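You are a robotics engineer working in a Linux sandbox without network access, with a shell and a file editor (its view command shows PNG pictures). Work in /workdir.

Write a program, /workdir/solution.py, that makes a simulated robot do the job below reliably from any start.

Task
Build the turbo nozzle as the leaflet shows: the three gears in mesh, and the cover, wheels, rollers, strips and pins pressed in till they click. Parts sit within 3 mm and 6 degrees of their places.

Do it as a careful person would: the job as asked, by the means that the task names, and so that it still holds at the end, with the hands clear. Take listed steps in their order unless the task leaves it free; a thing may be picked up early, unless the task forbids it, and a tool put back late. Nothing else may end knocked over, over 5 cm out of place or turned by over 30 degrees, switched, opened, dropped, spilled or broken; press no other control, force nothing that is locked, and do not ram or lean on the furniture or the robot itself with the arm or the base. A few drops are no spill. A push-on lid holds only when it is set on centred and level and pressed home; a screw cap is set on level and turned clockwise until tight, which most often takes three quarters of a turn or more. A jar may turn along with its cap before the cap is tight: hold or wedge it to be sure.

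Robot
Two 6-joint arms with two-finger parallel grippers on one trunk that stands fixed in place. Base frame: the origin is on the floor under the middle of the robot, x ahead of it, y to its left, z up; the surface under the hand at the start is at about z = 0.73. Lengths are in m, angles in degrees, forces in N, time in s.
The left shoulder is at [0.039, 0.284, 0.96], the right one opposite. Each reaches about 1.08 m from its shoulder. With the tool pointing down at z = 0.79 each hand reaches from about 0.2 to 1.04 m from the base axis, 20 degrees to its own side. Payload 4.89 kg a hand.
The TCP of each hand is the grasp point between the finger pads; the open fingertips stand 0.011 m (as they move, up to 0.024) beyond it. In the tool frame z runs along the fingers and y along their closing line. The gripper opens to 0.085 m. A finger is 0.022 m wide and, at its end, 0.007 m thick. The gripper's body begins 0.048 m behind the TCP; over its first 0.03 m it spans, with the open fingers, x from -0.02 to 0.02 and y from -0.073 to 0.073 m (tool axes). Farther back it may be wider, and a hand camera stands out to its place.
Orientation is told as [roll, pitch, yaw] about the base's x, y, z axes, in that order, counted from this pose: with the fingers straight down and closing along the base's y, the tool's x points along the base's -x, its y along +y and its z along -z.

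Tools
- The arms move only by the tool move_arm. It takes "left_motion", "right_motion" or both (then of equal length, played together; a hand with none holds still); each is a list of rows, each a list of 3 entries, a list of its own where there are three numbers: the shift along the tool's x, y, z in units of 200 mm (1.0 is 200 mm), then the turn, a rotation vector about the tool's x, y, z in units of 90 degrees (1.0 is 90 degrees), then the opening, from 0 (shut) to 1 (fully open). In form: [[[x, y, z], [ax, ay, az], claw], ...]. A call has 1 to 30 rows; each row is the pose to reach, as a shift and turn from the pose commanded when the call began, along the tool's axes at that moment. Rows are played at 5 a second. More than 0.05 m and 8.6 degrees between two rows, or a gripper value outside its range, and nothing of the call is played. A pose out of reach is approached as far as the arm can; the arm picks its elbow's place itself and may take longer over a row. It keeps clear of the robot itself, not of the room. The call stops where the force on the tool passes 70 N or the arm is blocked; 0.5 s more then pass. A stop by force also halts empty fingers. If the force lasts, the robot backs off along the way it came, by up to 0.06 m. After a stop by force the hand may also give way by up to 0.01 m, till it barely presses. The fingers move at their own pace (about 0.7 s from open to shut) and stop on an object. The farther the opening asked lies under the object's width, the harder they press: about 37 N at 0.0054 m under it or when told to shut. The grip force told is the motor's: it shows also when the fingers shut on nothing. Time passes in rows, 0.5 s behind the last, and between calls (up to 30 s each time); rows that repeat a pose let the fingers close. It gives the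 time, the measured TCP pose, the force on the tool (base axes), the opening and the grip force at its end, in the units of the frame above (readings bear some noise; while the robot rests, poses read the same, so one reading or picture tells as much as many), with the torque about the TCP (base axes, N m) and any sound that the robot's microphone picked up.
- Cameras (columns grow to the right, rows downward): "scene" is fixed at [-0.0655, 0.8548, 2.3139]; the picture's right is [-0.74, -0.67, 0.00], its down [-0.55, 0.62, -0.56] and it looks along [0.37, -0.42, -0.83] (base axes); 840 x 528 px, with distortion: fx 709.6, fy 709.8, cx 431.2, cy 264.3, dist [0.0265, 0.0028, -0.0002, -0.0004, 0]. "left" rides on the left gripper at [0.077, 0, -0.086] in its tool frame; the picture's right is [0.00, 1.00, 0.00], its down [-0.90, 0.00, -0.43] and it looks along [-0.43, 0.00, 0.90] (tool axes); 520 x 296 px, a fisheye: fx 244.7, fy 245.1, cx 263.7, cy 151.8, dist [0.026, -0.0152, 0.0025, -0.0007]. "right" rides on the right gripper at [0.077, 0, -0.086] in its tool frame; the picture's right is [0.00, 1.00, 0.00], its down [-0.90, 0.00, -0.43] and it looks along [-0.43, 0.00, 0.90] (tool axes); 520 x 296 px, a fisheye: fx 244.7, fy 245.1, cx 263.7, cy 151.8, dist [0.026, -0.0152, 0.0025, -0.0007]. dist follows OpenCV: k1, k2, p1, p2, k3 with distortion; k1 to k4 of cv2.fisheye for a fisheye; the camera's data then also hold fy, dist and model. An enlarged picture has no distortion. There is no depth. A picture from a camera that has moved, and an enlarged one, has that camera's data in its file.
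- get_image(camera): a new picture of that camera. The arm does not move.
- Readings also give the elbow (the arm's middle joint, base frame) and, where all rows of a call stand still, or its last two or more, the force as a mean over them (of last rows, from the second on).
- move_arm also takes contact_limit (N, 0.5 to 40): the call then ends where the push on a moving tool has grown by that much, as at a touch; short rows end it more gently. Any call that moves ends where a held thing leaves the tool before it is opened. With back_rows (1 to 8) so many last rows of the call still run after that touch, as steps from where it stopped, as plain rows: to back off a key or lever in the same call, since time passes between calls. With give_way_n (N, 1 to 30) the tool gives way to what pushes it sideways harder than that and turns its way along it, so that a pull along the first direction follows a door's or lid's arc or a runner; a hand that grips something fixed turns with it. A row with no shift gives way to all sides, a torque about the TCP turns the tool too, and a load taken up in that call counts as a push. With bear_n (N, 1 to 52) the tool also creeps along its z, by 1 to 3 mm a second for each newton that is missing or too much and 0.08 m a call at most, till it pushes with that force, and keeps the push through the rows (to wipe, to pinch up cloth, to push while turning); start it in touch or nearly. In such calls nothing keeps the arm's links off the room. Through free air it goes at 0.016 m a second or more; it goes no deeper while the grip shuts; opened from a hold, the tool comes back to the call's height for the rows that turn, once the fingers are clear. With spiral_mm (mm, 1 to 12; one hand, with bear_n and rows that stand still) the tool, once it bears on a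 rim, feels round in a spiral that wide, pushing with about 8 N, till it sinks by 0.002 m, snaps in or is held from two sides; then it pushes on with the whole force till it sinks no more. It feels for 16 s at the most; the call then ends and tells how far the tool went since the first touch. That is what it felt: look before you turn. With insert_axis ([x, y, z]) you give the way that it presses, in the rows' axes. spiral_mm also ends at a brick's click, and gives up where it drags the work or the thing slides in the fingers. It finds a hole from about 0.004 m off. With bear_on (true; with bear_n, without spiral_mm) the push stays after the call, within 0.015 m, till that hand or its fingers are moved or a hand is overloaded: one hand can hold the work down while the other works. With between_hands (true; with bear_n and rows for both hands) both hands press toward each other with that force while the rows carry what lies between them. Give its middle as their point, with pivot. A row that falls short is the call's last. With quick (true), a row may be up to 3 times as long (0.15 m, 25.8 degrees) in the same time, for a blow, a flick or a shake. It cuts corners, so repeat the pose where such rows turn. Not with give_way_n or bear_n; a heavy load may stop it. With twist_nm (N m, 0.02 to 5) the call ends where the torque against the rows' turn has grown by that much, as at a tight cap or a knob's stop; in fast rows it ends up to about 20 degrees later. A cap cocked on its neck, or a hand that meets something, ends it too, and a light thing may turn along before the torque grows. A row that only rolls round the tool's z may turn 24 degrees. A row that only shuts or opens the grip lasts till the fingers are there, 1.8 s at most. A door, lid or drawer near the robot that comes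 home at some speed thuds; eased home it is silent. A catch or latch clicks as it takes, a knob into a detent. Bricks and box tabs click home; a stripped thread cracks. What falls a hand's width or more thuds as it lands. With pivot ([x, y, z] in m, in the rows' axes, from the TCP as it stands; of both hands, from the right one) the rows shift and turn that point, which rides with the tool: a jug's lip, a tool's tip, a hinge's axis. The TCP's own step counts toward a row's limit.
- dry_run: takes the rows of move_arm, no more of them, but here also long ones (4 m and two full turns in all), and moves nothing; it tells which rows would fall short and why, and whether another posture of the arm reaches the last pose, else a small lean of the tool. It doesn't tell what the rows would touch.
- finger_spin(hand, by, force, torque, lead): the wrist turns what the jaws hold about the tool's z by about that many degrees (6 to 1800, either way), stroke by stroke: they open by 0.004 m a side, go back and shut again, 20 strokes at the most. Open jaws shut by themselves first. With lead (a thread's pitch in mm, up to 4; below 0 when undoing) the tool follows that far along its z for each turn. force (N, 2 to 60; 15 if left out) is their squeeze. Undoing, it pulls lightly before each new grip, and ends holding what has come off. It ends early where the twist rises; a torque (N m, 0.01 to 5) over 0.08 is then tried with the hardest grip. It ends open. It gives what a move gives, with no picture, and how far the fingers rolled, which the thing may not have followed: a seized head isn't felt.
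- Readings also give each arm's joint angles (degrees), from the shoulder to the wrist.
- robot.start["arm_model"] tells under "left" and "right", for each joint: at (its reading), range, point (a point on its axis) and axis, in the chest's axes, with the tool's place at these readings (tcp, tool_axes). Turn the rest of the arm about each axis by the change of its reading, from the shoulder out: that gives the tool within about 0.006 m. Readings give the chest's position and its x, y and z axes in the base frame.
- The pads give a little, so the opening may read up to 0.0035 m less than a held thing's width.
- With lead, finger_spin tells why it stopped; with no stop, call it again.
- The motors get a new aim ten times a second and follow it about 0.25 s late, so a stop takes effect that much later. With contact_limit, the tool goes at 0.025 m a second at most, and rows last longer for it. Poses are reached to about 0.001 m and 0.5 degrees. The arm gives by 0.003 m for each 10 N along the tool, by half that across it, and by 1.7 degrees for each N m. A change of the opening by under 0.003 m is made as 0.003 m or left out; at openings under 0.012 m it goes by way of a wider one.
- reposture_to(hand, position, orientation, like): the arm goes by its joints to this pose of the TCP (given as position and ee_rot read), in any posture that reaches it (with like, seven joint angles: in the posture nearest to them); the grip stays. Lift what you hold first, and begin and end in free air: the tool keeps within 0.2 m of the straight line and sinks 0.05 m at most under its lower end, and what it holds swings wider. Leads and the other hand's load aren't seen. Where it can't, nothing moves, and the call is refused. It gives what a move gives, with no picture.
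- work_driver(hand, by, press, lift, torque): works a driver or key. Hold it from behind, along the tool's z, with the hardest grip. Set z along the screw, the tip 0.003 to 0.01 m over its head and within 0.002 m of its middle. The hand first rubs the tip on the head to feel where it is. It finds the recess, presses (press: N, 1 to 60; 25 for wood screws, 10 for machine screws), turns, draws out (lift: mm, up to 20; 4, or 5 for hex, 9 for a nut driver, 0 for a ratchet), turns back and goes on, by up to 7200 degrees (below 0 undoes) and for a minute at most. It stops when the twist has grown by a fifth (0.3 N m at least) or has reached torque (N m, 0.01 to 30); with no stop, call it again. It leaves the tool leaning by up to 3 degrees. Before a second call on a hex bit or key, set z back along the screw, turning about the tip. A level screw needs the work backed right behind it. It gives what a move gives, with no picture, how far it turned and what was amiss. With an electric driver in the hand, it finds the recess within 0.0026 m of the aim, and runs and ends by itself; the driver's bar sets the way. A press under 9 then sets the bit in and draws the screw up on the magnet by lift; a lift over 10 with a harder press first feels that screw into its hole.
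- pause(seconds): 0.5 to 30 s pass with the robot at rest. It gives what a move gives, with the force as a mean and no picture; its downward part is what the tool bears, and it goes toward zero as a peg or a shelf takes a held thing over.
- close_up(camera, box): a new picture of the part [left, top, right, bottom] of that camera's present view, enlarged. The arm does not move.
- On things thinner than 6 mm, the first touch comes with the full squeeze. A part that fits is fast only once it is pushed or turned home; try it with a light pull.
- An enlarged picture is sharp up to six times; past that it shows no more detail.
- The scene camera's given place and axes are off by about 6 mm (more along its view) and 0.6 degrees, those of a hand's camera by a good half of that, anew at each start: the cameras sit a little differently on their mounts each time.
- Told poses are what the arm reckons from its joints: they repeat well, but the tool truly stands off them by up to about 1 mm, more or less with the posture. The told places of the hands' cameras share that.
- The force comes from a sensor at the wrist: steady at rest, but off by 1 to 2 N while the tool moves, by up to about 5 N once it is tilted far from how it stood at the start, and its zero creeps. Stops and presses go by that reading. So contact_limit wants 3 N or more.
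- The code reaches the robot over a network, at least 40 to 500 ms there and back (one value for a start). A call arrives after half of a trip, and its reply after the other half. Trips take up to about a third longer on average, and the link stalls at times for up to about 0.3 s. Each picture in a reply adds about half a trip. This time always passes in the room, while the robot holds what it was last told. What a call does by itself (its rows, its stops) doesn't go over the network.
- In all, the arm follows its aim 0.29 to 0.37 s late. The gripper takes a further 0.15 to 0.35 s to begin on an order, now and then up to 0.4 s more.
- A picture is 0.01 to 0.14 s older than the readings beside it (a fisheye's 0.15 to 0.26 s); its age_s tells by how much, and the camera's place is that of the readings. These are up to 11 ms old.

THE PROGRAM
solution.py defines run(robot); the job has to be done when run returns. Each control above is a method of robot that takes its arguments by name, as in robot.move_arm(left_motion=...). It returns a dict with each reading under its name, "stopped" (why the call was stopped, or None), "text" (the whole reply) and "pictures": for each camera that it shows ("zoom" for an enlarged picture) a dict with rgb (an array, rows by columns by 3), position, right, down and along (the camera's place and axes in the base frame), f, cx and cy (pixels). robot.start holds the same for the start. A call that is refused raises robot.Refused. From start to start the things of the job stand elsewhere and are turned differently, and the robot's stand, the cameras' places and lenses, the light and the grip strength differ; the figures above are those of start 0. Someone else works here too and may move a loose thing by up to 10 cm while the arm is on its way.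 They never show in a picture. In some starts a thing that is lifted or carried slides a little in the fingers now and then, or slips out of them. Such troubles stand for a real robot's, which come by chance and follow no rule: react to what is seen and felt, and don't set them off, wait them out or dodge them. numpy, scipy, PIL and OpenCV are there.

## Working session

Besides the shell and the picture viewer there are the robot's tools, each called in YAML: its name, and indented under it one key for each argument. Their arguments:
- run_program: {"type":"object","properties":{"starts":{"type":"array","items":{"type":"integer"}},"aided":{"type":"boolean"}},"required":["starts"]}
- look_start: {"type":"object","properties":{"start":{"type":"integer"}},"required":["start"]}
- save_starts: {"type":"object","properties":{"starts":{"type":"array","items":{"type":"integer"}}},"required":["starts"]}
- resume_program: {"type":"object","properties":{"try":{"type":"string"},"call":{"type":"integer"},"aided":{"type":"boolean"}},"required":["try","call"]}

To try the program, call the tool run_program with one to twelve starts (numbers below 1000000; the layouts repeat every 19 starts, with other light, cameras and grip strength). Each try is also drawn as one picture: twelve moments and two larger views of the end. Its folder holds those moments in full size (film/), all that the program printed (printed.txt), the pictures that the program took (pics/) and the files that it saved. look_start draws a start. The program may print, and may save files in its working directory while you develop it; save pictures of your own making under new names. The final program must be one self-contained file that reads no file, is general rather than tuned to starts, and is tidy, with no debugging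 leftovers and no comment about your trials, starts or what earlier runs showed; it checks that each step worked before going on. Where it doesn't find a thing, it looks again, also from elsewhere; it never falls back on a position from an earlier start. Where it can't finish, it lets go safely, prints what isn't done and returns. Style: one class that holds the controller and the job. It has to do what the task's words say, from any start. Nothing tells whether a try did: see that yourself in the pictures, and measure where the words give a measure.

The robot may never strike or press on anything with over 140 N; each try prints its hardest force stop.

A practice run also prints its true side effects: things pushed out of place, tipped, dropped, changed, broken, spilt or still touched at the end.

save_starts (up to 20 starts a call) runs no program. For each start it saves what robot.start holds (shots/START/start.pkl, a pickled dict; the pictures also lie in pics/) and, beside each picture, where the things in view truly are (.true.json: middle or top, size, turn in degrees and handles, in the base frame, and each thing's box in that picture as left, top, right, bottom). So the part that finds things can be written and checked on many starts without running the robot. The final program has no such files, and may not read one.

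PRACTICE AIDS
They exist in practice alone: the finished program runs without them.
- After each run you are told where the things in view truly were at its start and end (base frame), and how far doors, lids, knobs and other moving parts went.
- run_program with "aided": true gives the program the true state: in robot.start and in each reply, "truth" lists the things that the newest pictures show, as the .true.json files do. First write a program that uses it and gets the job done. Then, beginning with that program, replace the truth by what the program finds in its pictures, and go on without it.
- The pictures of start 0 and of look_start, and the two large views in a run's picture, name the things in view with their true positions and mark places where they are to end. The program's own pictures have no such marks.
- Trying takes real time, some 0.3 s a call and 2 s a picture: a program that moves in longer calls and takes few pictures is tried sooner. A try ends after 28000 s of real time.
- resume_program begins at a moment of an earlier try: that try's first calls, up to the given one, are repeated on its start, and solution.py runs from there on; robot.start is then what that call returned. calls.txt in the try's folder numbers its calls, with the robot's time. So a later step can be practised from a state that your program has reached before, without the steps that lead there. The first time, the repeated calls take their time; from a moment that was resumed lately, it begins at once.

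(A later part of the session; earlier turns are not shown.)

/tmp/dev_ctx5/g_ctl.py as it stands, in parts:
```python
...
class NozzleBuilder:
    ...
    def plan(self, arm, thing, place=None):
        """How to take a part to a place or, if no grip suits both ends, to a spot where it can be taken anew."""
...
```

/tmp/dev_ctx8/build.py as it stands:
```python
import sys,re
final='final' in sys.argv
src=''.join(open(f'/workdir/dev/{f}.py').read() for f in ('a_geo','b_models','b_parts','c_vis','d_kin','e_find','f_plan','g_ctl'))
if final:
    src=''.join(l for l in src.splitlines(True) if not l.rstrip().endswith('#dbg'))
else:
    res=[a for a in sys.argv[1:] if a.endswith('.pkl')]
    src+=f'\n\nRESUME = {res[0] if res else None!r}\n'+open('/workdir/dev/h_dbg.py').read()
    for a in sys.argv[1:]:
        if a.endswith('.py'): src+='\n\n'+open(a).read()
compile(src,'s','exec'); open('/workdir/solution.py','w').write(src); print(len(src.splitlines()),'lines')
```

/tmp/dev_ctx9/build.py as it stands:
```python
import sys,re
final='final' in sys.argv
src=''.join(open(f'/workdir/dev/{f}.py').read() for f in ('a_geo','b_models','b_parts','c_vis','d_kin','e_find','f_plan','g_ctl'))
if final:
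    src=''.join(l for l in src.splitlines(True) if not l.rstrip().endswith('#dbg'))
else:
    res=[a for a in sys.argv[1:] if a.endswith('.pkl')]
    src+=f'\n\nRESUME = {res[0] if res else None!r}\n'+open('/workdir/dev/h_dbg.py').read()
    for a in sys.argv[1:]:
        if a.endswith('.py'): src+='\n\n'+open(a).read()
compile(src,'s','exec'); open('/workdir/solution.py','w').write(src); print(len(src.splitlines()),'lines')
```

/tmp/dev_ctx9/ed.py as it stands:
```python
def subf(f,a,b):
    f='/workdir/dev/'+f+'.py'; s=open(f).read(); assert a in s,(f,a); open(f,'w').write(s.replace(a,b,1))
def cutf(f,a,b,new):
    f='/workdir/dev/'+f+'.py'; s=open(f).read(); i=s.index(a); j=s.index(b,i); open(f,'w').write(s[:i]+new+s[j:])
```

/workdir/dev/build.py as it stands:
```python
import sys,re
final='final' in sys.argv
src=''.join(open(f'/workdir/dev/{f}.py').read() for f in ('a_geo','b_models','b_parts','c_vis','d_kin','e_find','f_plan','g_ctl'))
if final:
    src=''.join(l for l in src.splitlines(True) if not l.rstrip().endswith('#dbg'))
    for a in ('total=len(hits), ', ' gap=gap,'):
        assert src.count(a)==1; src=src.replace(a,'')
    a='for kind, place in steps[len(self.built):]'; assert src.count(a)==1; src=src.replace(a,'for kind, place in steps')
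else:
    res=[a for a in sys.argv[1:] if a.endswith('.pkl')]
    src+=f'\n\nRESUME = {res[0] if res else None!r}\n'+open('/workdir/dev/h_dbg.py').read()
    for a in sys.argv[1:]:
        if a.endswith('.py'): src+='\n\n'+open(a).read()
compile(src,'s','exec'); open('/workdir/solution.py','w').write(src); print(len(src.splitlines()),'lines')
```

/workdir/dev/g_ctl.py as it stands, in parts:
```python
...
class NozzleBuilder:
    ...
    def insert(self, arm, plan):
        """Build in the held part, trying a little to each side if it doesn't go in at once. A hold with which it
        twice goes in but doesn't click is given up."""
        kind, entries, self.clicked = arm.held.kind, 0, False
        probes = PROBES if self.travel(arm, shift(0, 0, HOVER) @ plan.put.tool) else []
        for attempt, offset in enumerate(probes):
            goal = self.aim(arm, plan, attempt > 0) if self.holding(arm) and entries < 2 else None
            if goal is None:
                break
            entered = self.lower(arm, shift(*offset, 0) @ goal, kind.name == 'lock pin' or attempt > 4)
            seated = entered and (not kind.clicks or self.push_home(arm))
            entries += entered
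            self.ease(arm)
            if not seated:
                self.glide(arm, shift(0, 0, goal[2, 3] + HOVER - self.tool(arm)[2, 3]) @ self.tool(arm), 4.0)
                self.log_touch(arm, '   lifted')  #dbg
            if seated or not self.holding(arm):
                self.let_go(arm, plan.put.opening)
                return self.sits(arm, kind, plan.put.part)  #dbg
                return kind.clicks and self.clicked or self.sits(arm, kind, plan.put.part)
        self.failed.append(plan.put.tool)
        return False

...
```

```bash
cd /workdir; tail -12 solution.py; ls runs/034_start2032/v | sed -n 35,70p; python3 dev/st.py 034 | head -80
```

```text
                self.failed, self.missed, self.leads = [], [], []
                self.loose = [thing for thing in self.loose if self.missing(thing.kind)]
        for arm in self.arms:
            if not arm.parked:
                self.park(arm)
        missing = [kind.name for kind, _ in steps[len(self.built):]]
        print('Not built in: ' + ', '.join(missing) + '.' if missing else 'The turbo nozzle is built.')


def run(robot):
    cv2.setNumThreads(1)
    NozzleBuilder(robot).run()
018.pkl
018.png
019.pkl
019.png
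020.pkl
020.png
021.pkl
021.png
021_inspect.jpg
022.pkl
022.png
023.pkl
023.png
023_pregrip.jpg
024.pkl
024.png
025.pkl
025.png
025_align.jpg
026.pkl
026.png
026_seated.jpg
027.pkl
027.png
027_inspect.jpg
028.pkl
028.png
029.pkl
029.png
029_pregrip.jpg
030.pkl
030.png
031.pkl
031.png
031_align.jpg
032.pkl
2026 2:F~CAF 4:Fhlh 5:F~2 8:vvF 9:v~Fl2 11:vDL.vDL.F 14:Fhl
2027 5:Flh 8:vvF 9:vvF
2028 9:vvF
2029 3:F~ 8:F~l^l^l^l^l^ls^~ls^AFl 9:v~~F 12:F~
2030 3:F~ 8:vm?.vF 9:vvF
2031 3:F~ 9:v~F
2032 3:F~
2045 3:F~ 5:F2 8:v~F 9:v~vDL.F
2046 4:F~DL.F 8:vv~F 9:vvF
2047 8:vvF
2048 3:F~ 14:FDL.F
2049 3:F~lh 8:vFl
```

```bash
cd /workdir; cat dev/sheet.py; cat dev/lg.py; grep -n "step 8\|step 9" runs/034_start2029/log.txt | head
```

```text
import sys,glob,cv2,numpy as np
d=sys.argv[1]; S=int(sys.argv[2]); F=[]
for a in sys.argv[3:]:
    if '-' in a and a[0].isdigit():
        lo,hi=map(int,a.split('-')); ns=range(lo,hi+1)
        for n in ns: F+=sorted(glob.glob(f'{d}/v/{n:03d}_*.jpg'))
    elif a.isdigit(): F+=sorted(glob.glob(f'{d}/v/{int(a):03d}_*.jpg')) or [f'{d}/v/{int(a):03d}.png']
    else: F+=sorted(glob.glob(f'{d}/v/*_{a}.jpg'))
ims=[cv2.resize(cv2.imread(f),(S,S),interpolation=cv2.INTER_AREA) for f in F]
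cols=min(len(ims),1560//S); ims+=[0*ims[0]]*(-len(ims)%cols)
cv2.imwrite('/workdir/pics/m.png',np.vstack([np.hstack(ims[i:i+cols]) for i in range(0,len(ims),cols)]))
import sys,re
# lg.py run from_step to_step [exclude regex]
run,a,b=sys.argv[1],int(sys.argv[2]),int(sys.argv[3]); ex=sys.argv[4] if len(sys.argv)>4 else 'stopped: stopped in row {|before grip|beside'
k=-1
for l in open(f'/workdir/runs/{run}/log.txt'):
    m=re.search(r'=== step (\d+)',l)
    if m: k=int(m.group(1))
    if a<=k<=b and not re.search(ex,l):
        l=re.sub(r'-?\d+\.\d\d+',lambda m:('%.1f'%float(m.group())) if abs(float(m.group()))>=1 else m.group().replace('0.','.',1),l)
        print(re.sub(r'\s+',' ',l).replace('[ ','[').replace(' ]',']').strip()[:210])
118:  474 === step 8 bristle strip call 201 real 865 cpu 71
203:  723 === step 9 bristle strip call 286 real 1525 cpu 87
```

```bash
cd /workdir; python3 dev/sheet.py runs/034_start2032 500 seated; ls runs/034_start2032/v/*seated*; python3 dev/lg.py 034_start2029 8 8 'stopped: stopped in row {' 
```

```text
runs/034_start2032/v/026_seated.jpg
runs/034_start2032/v/032_seated.jpg
runs/034_start2032/v/038_seated.jpg
runs/034_start2032/v/041_seated.jpg
runs/034_start2032/v/047_seated.jpg
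runs/034_start2032/v/053_seated.jpg
runs/034_start2032/v/061_seated.jpg
runs/034_start2032/v/067_seated.jpg
runs/034_start2032/v/073_seated.jpg
runs/034_start2032/v/084_seated.jpg
runs/034_start2032/v/095_seated.jpg
runs/034_start2032/v/106_seated.jpg
runs/034_start2032/v/117_seated.jpg
runs/034_start2032/v/124_seated.jpg
runs/034_start2032/v/135_seated.jpg
runs/034_start2032/v/141_seated.jpg
474 === step 8 bristle strip call 201 real 865 cpu 71
482 inspect bristle strip -> bristle strip [-93.2 -159.9 -2.7] [.02 0. 1.] 1.0 .58 .90 .11 pic 72
482 plan right final c2.7 w12 -1/ 1> 0/ 0 open 24 16 to [36. 92. 21.] tip [0. 0. 5.] pic 72
493 before grip [-1.2 .82 .35 .79 1.2 -.09] .73 184
498 gripped 12.0 11.9 38.5 [-1.2 -.06 -.45] [.18 -.23 -.05 -.22 -.17 .01]
500 in hand [-.08 -.24 -.02 -.49 .06 -.01] .77 197 pic 74
507 slip? [-3.7 -.05 -5.5 .41 -22.6 -.09] .55 vs .48
507 in hand [-3.7 -.05 -5.5 .41 -22.6 -.09] .55 125 pic 75
507 housing here [-.86 1.2 .99 .06 -.01 -.02] .56 621
512 touch [-.01 .22 16.9 .01 -.19 .31] F [-0.3 0. 1.4] at w 6.5
514 leaned [.09 .22 16.8 .01 -.19 .31] F [-1.5 -1.3 8.] at [0. 21.] w 6.5
520 wiggled [.19 .42 16.8 .01 -.19 .31] F [-0.8 -1. 6.2] at [-3. 30.] w 6.5
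522 eased [.19 .52 16.8 .01 -.19 .31] F [0.1 -0. 1.9] at [-12. 32.] w 6.5
524 lifted [.19 .32 32.5 .01 -.19 .31] F [-0.4 0. 0.] at w 6.5
524 in hand [.36 .16 -.71 .19 -.04 0.] .65 75 pic 76
524 housing here [-.79 1.3 .55 .03 -.02 -.07] .52 584
528 touch [-.25 -.48 16.6 .09 .01 -.24] F [0.1 -0.6 1.8] at [-7. 99.] w 6.5
530 leaned [-.15 -.48 16.6 .09 .01 -.14] F [-1. -1.9 8.2] at [-10. 35.] w 6.5
536 wiggled [.05 .02 16.4 -.01 0.1 -.18] F [-0.8 -0.7 6.] at [9. 27.] w 6.5
538 eased [.05 .12 16.6 -.11 0.1 -.18] F [-0.4 0.1 2.] at [45. 19.] w 6.5
540 lifted [-.55 -.38 31.9 -.11 0.1 -.18] F [0.5 -0.1 -0.9] at w 6.5
540 in hand [.24 .02 -.33 0. -.16 0.2] .63 76 pic 77
540 housing here [-.78 1.2 .47 .02 -.02 -.09] .53 568
544 touch [.27 .01 16.4 .05 0.1 .04] F [-0.2 0. 2.3] at [11. 60.] w 6.5
546 leaned [.37 .01 16.3 .15 0.1 .04] F [-2.2 -1.6 9.6] at [10. 29.] w 6.5
552 wiggled [.47 .51 16.3 .25 .01 -.03] F [0. -0.5 7.] at [-3. 20.] w 6.5
554 eased [.07 .31 16.3 .05 0.1 .04] F [-0. 0.1 3.7] at [0. 18.] w 6.5
556 lifted [-.23 .41 31.3 .05 0.1 .04] F [-0.8 -0.2 1.] at w 6.5
556 in hand [-.34 .03 .68 0. -.06 0.2] .62 78 pic 78
556 housing here [-.95 1.7 .55 .03 -.02 -.08] .51 535
560 touch [.85 -.23 23.1 .11 0.1 .23] F [0.8 0.4 1.9] at [-66. 15.] w 6.5
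562 leaned [.95 -.13 23.1 .21 0.1 .23] F [-0.5 -1.1 7.6] at [-19. 22.] w 6.5
567 wiggled [-.25 -.13 23.0 .01 -.18 -.26] F [-0.5 -0.9 5.7] at [-20. 32.] w 6.5
570 eased [-.15 -.03 23.0 .01 -.18 -.26] F [0.3 -0.6 2.6] at [-50. 35.] w 6.5
571 lifted [-.15 -.13 31.5 .01 -.18 -.26] F [0.8 0.2 -0.7] at w 6.5
571 in hand [.45 .09 -1.1 .11 .02 .31] .63 75 pic 79
571 housing here [-.74 1.5 .61 .04 -.03 -.08] .55 582
576 touch [.83 -.11 16.0 -.02 -.06 .06] F [0. 0.3 2.1] at [38. 35.] w 6.5
578 leaned [1.2 .08 15.9 -.11 .22 .14] F [-1.1 -1.1 9.3] at [8. 36.] w 6.5
583 wiggled [.93 -.01 15.9 -.01 .13 .08] F [0.5 0. 6.3] at [9. 35.] w 6.5
585 eased [.83 -.01 15.9 -.01 .03 .02] F [0.6 0.6 2.9] at [35. 43.] w 6.5
587 lifted [.43 -.21 31.1 -.11 .31 -0.] F [-0.3 -0.9 0.8] at w 6.5
587 in hand [.52 -.07 -1.1 0.2 -.18 -.24] .62 76 pic 80
587 housing here [-1.0 1.4 .41 .03 -.02 -.02] .55 554
592 touch [-0.1 -0.2 14.8 .28 .05 .29] F [0.1 1.3 1.6] at [-2. -87.] w 6.5
594 leaned [0.2 -0.1 14.7 .38 .14 .35] F [-0.8 -0.3 8.1] at [-13. 5.] w 6.5
599 wiggled [0. 0.1 14.8 .18 -.14 .27] F [-0.3 0.7 5.5] at [3. -21.] w 6.5
615 felt [-3.8 -9.4 13.2 .56 -1.2 0.2] F [-0.6 0.4 8.4] at [45. 31.] w 6.5
617 eased [-4.6 -9.7 13.3 .46 -1.2 0.2] F [8.8 3.4 2.6] at [32. -6.] w 6.5
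619 lifted [-7.3 -10.1 31.0 .18 -.14 .27] F [-0.3 0.8 -0.1] at w 6.5
619 slip? [1.7 -.01 -.14 -.05 -0.8 .11] .60 vs .56
619 in hand [1.7 -.01 -.14 -.05 -0.8 .11] .60 72 pic 81
619 housing here [-2.8 0.9 0.6 .03 -.02 .29] .51 450
624 touch [-.52 .45 18.5 .27 -0. 0.1] F [0.7 0.5 -0.1] at w 6.5
626 leaned [-.22 .35 13.5 -.03 -.09 .24] F [-1.2 -0.7 6.9] at [-14. 21.] w 6.5
632 wiggled [-.12 .45 13.4 -.03 -.09 .14] F [-0.3 -0.9 6.2] at [-2. 42.] w 6.5
649 felt [2.6 .25 11.7 .27 .18 .82] F [-0.3 -0.7 8.6] at [-25. 42.] w 6.5
651 eased [3.2 -.75 11.9 -.23 .27 .58] F [-1.8 0.8 2.2] at [-14. -39.] w 6.5
653 lifted [3.8 -.65 31.2 -.13 0. 0.6] F [-0.4 -0.4 0.5] at w 6.5
655 LAY ASIDE [-140.1 -157.1 10.8]
662 in hand [.55 -.05 .79 -.03 -0.2 -.11] .72 72 pic 82
667 touch [-.24 .24 -3.4 -.22 -0.1 0.3] [-0.7 -0.4 0.5]
677 inspect bristle strip -> bristle strip [-139.0 -159.1 -2.9] [.02 0. 1.] .99 .59 .82 -.19 pic 84
677 plan right final c3.2 w12 15/ 1> 15/ 0 open 24 16 to [36. 92. 21.] tip [0. -1.3 5.2] pic 84
686 before grip [-1.3 .74 .36 .75 .94 -.05] .76 168
692 gripped 12.0 11.9 38.3 [-.28 0. .72] [.02 -.09 -0.2 -.03 .02 -.17]
694 in hand [-.39 -.22 .68 .06 .44 .07] .79 140 pic 86
701 in hand [-0.2 .18 .07 .09 .16 -.11] .71 140 pic 87
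701 housing here [-0.2 2.2 .53 .04 -.02 -.13] .48 565
708 touch [.15 -.37 5.6 .19 .07 -.26] F [-0.6 0.3 0.4] at w 11.9
710 leaned [.25 -.57 5.4 .39 .07 -.16] F [-2.7 -2. 8.4] at [2. 21.] w 11.9
716 wiggled [.25 -.47 1.9 .19 .08 -.16] F [-1.9 -1. 5.9] at [19. 18.] w 11.9
718 heard: snap
718 push 24 [-.05 -.47 .59 -.01 .08 -.16] F [-6. -4.7 20.1] at [3. 6.] w 11.9
720 eased [-.05 -.57 .69 .19 .08 -.16] F [-1.4 -0.6 4.] at [34. 17.] w 11.9
723 housing here [-.23 2.2 .61 .02 -.01 -.19] .56 617
723 seated [.02 -1.3 1.7 3.2 .03 -.03] .71 152 off 4.4 clicked pic 88
```

View /workdir/pics/m.png

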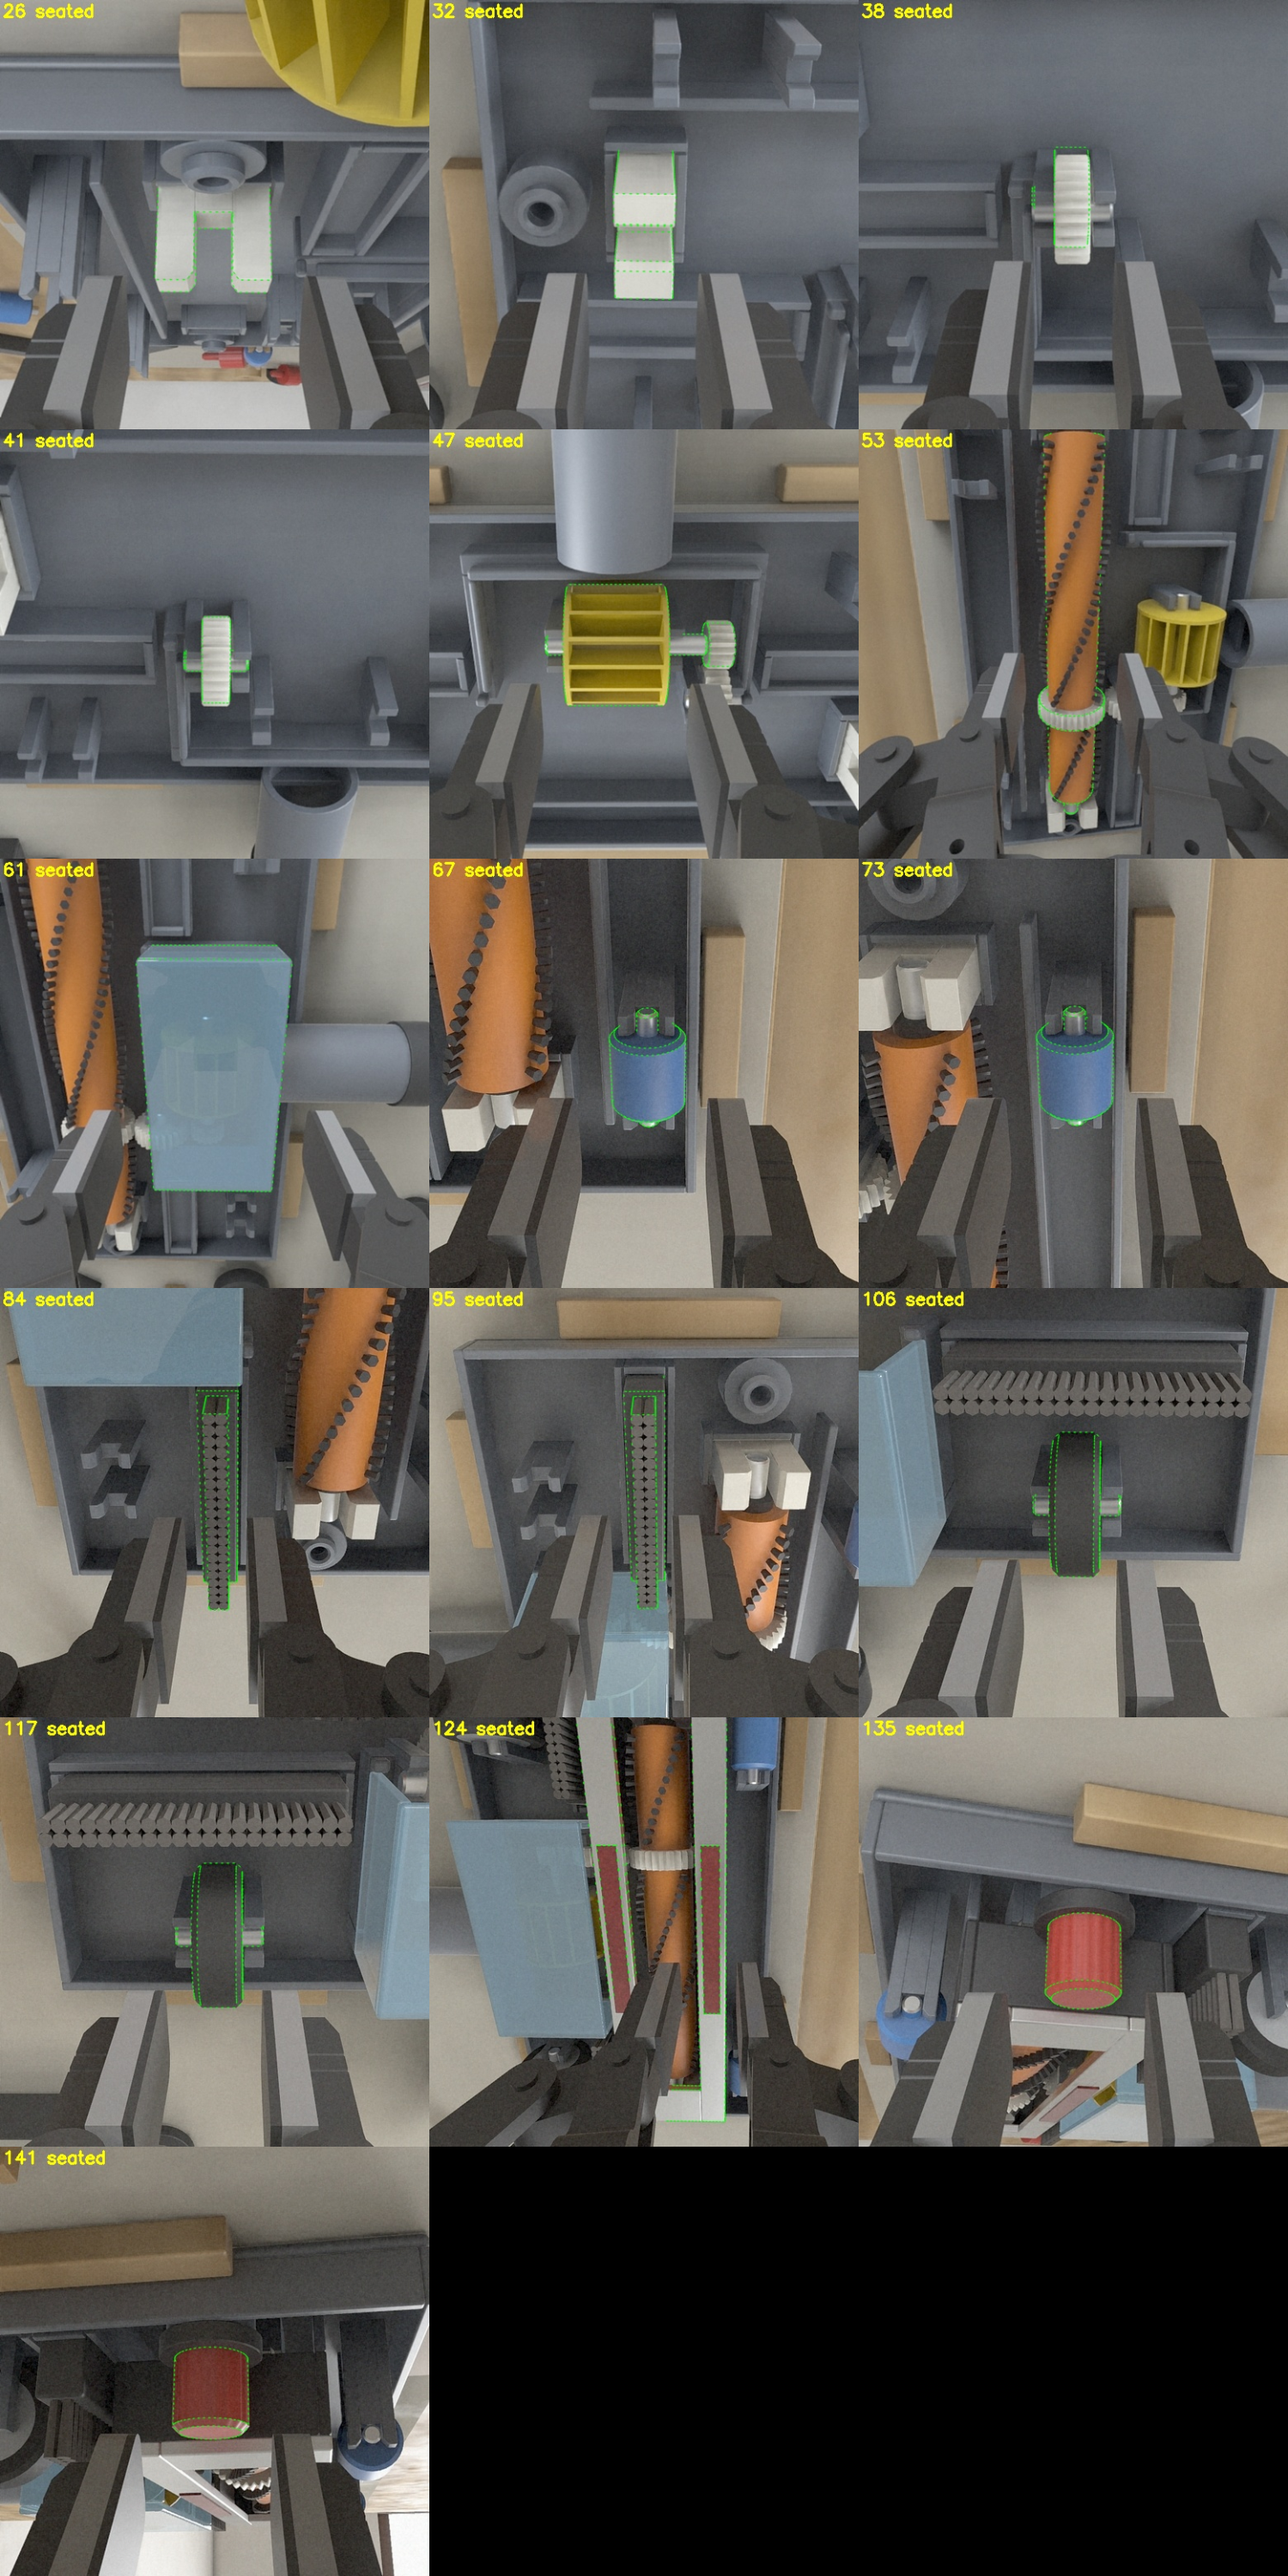

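```bash
cd /workdir; grep -n "entries" dev/*.py; python3 - <<'E'
exec(open('/workdir/dev/ed.py').read())
subf('g_ctl','''A hold with which it
        twice goes in but doesn't click is given up."""
        kind, entries, self.clicked''','''A hold is given up
        if the part twice goes in but doesn't click, or twice sticks after it has slid to a narrower spot."""
        kind, faults, self.clicked''')
subf('g_ctl','and entries < 2 else','and faults < 2 else')
subf('g_ctl','entries += entered','faults += entered or arm.held.width < plan.width - 4')
E
grep -n "entries\|faults" dev/*.py; python3 dev/build.py; sed -n '/def insert/,/def set_down/p' dev/g_ctl.py
```

```text
dev/g_ctl.py:550:        kind, entries, self.clicked = arm.held.kind, 0, False
dev/g_ctl.py:553:            goal = self.aim(arm, plan, attempt > 0) if self.holding(arm) and entries < 2 else None
dev/g_ctl.py:558:            entries += entered
dev/g_ctl.py:550:        kind, faults, self.clicked = arm.held.kind, 0, False
dev/g_ctl.py:553:            goal = self.aim(arm, plan, attempt > 0) if self.holding(arm) and faults < 2 else None
dev/g_ctl.py:558:            faults += entered or arm.held.width < plan.width - 4
2058 lines
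    def insert(self, arm, plan):
        """Build in the held part, trying a little to each side if it doesn't go in at once. A hold is given up
        if the part twice goes in but doesn't click, or twice sticks after it has slid to a narrower spot."""
        kind, faults, self.clicked = arm.held.kind, 0, False
        probes = PROBES if self.travel(arm, shift(0, 0, HOVER) @ plan.put.tool) else []
        for attempt, offset in enumerate(probes):
            goal = self.aim(arm, plan, attempt > 0) if self.holding(arm) and faults < 2 else None
            if goal is None:
                break
            entered = self.lower(arm, shift(*offset, 0) @ goal, kind.name == 'lock pin' or attempt > 4)
            seated = entered and (not kind.clicks or self.push_home(arm))
            faults += entered or arm.held.width < plan.width - 4
            self.ease(arm)
            if not seated:
                self.glide(arm, shift(0, 0, goal[2, 3] + HOVER - self.tool(arm)[2, 3]) @ self.tool(arm), 4.0)
                self.log_touch(arm, '   lifted')  #dbg
            if seated or not self.holding(arm):
                self.let_go(arm, plan.put.opening)
                return self.sits(arm, kind, plan.put.part)  #dbg
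                return kind.clicks and self.clicked or self.sits(arm, kind, plan.put.part)
        self.failed.append(plan.put.tool)
        return False

    def set_down(self, arm, target, opening):
```

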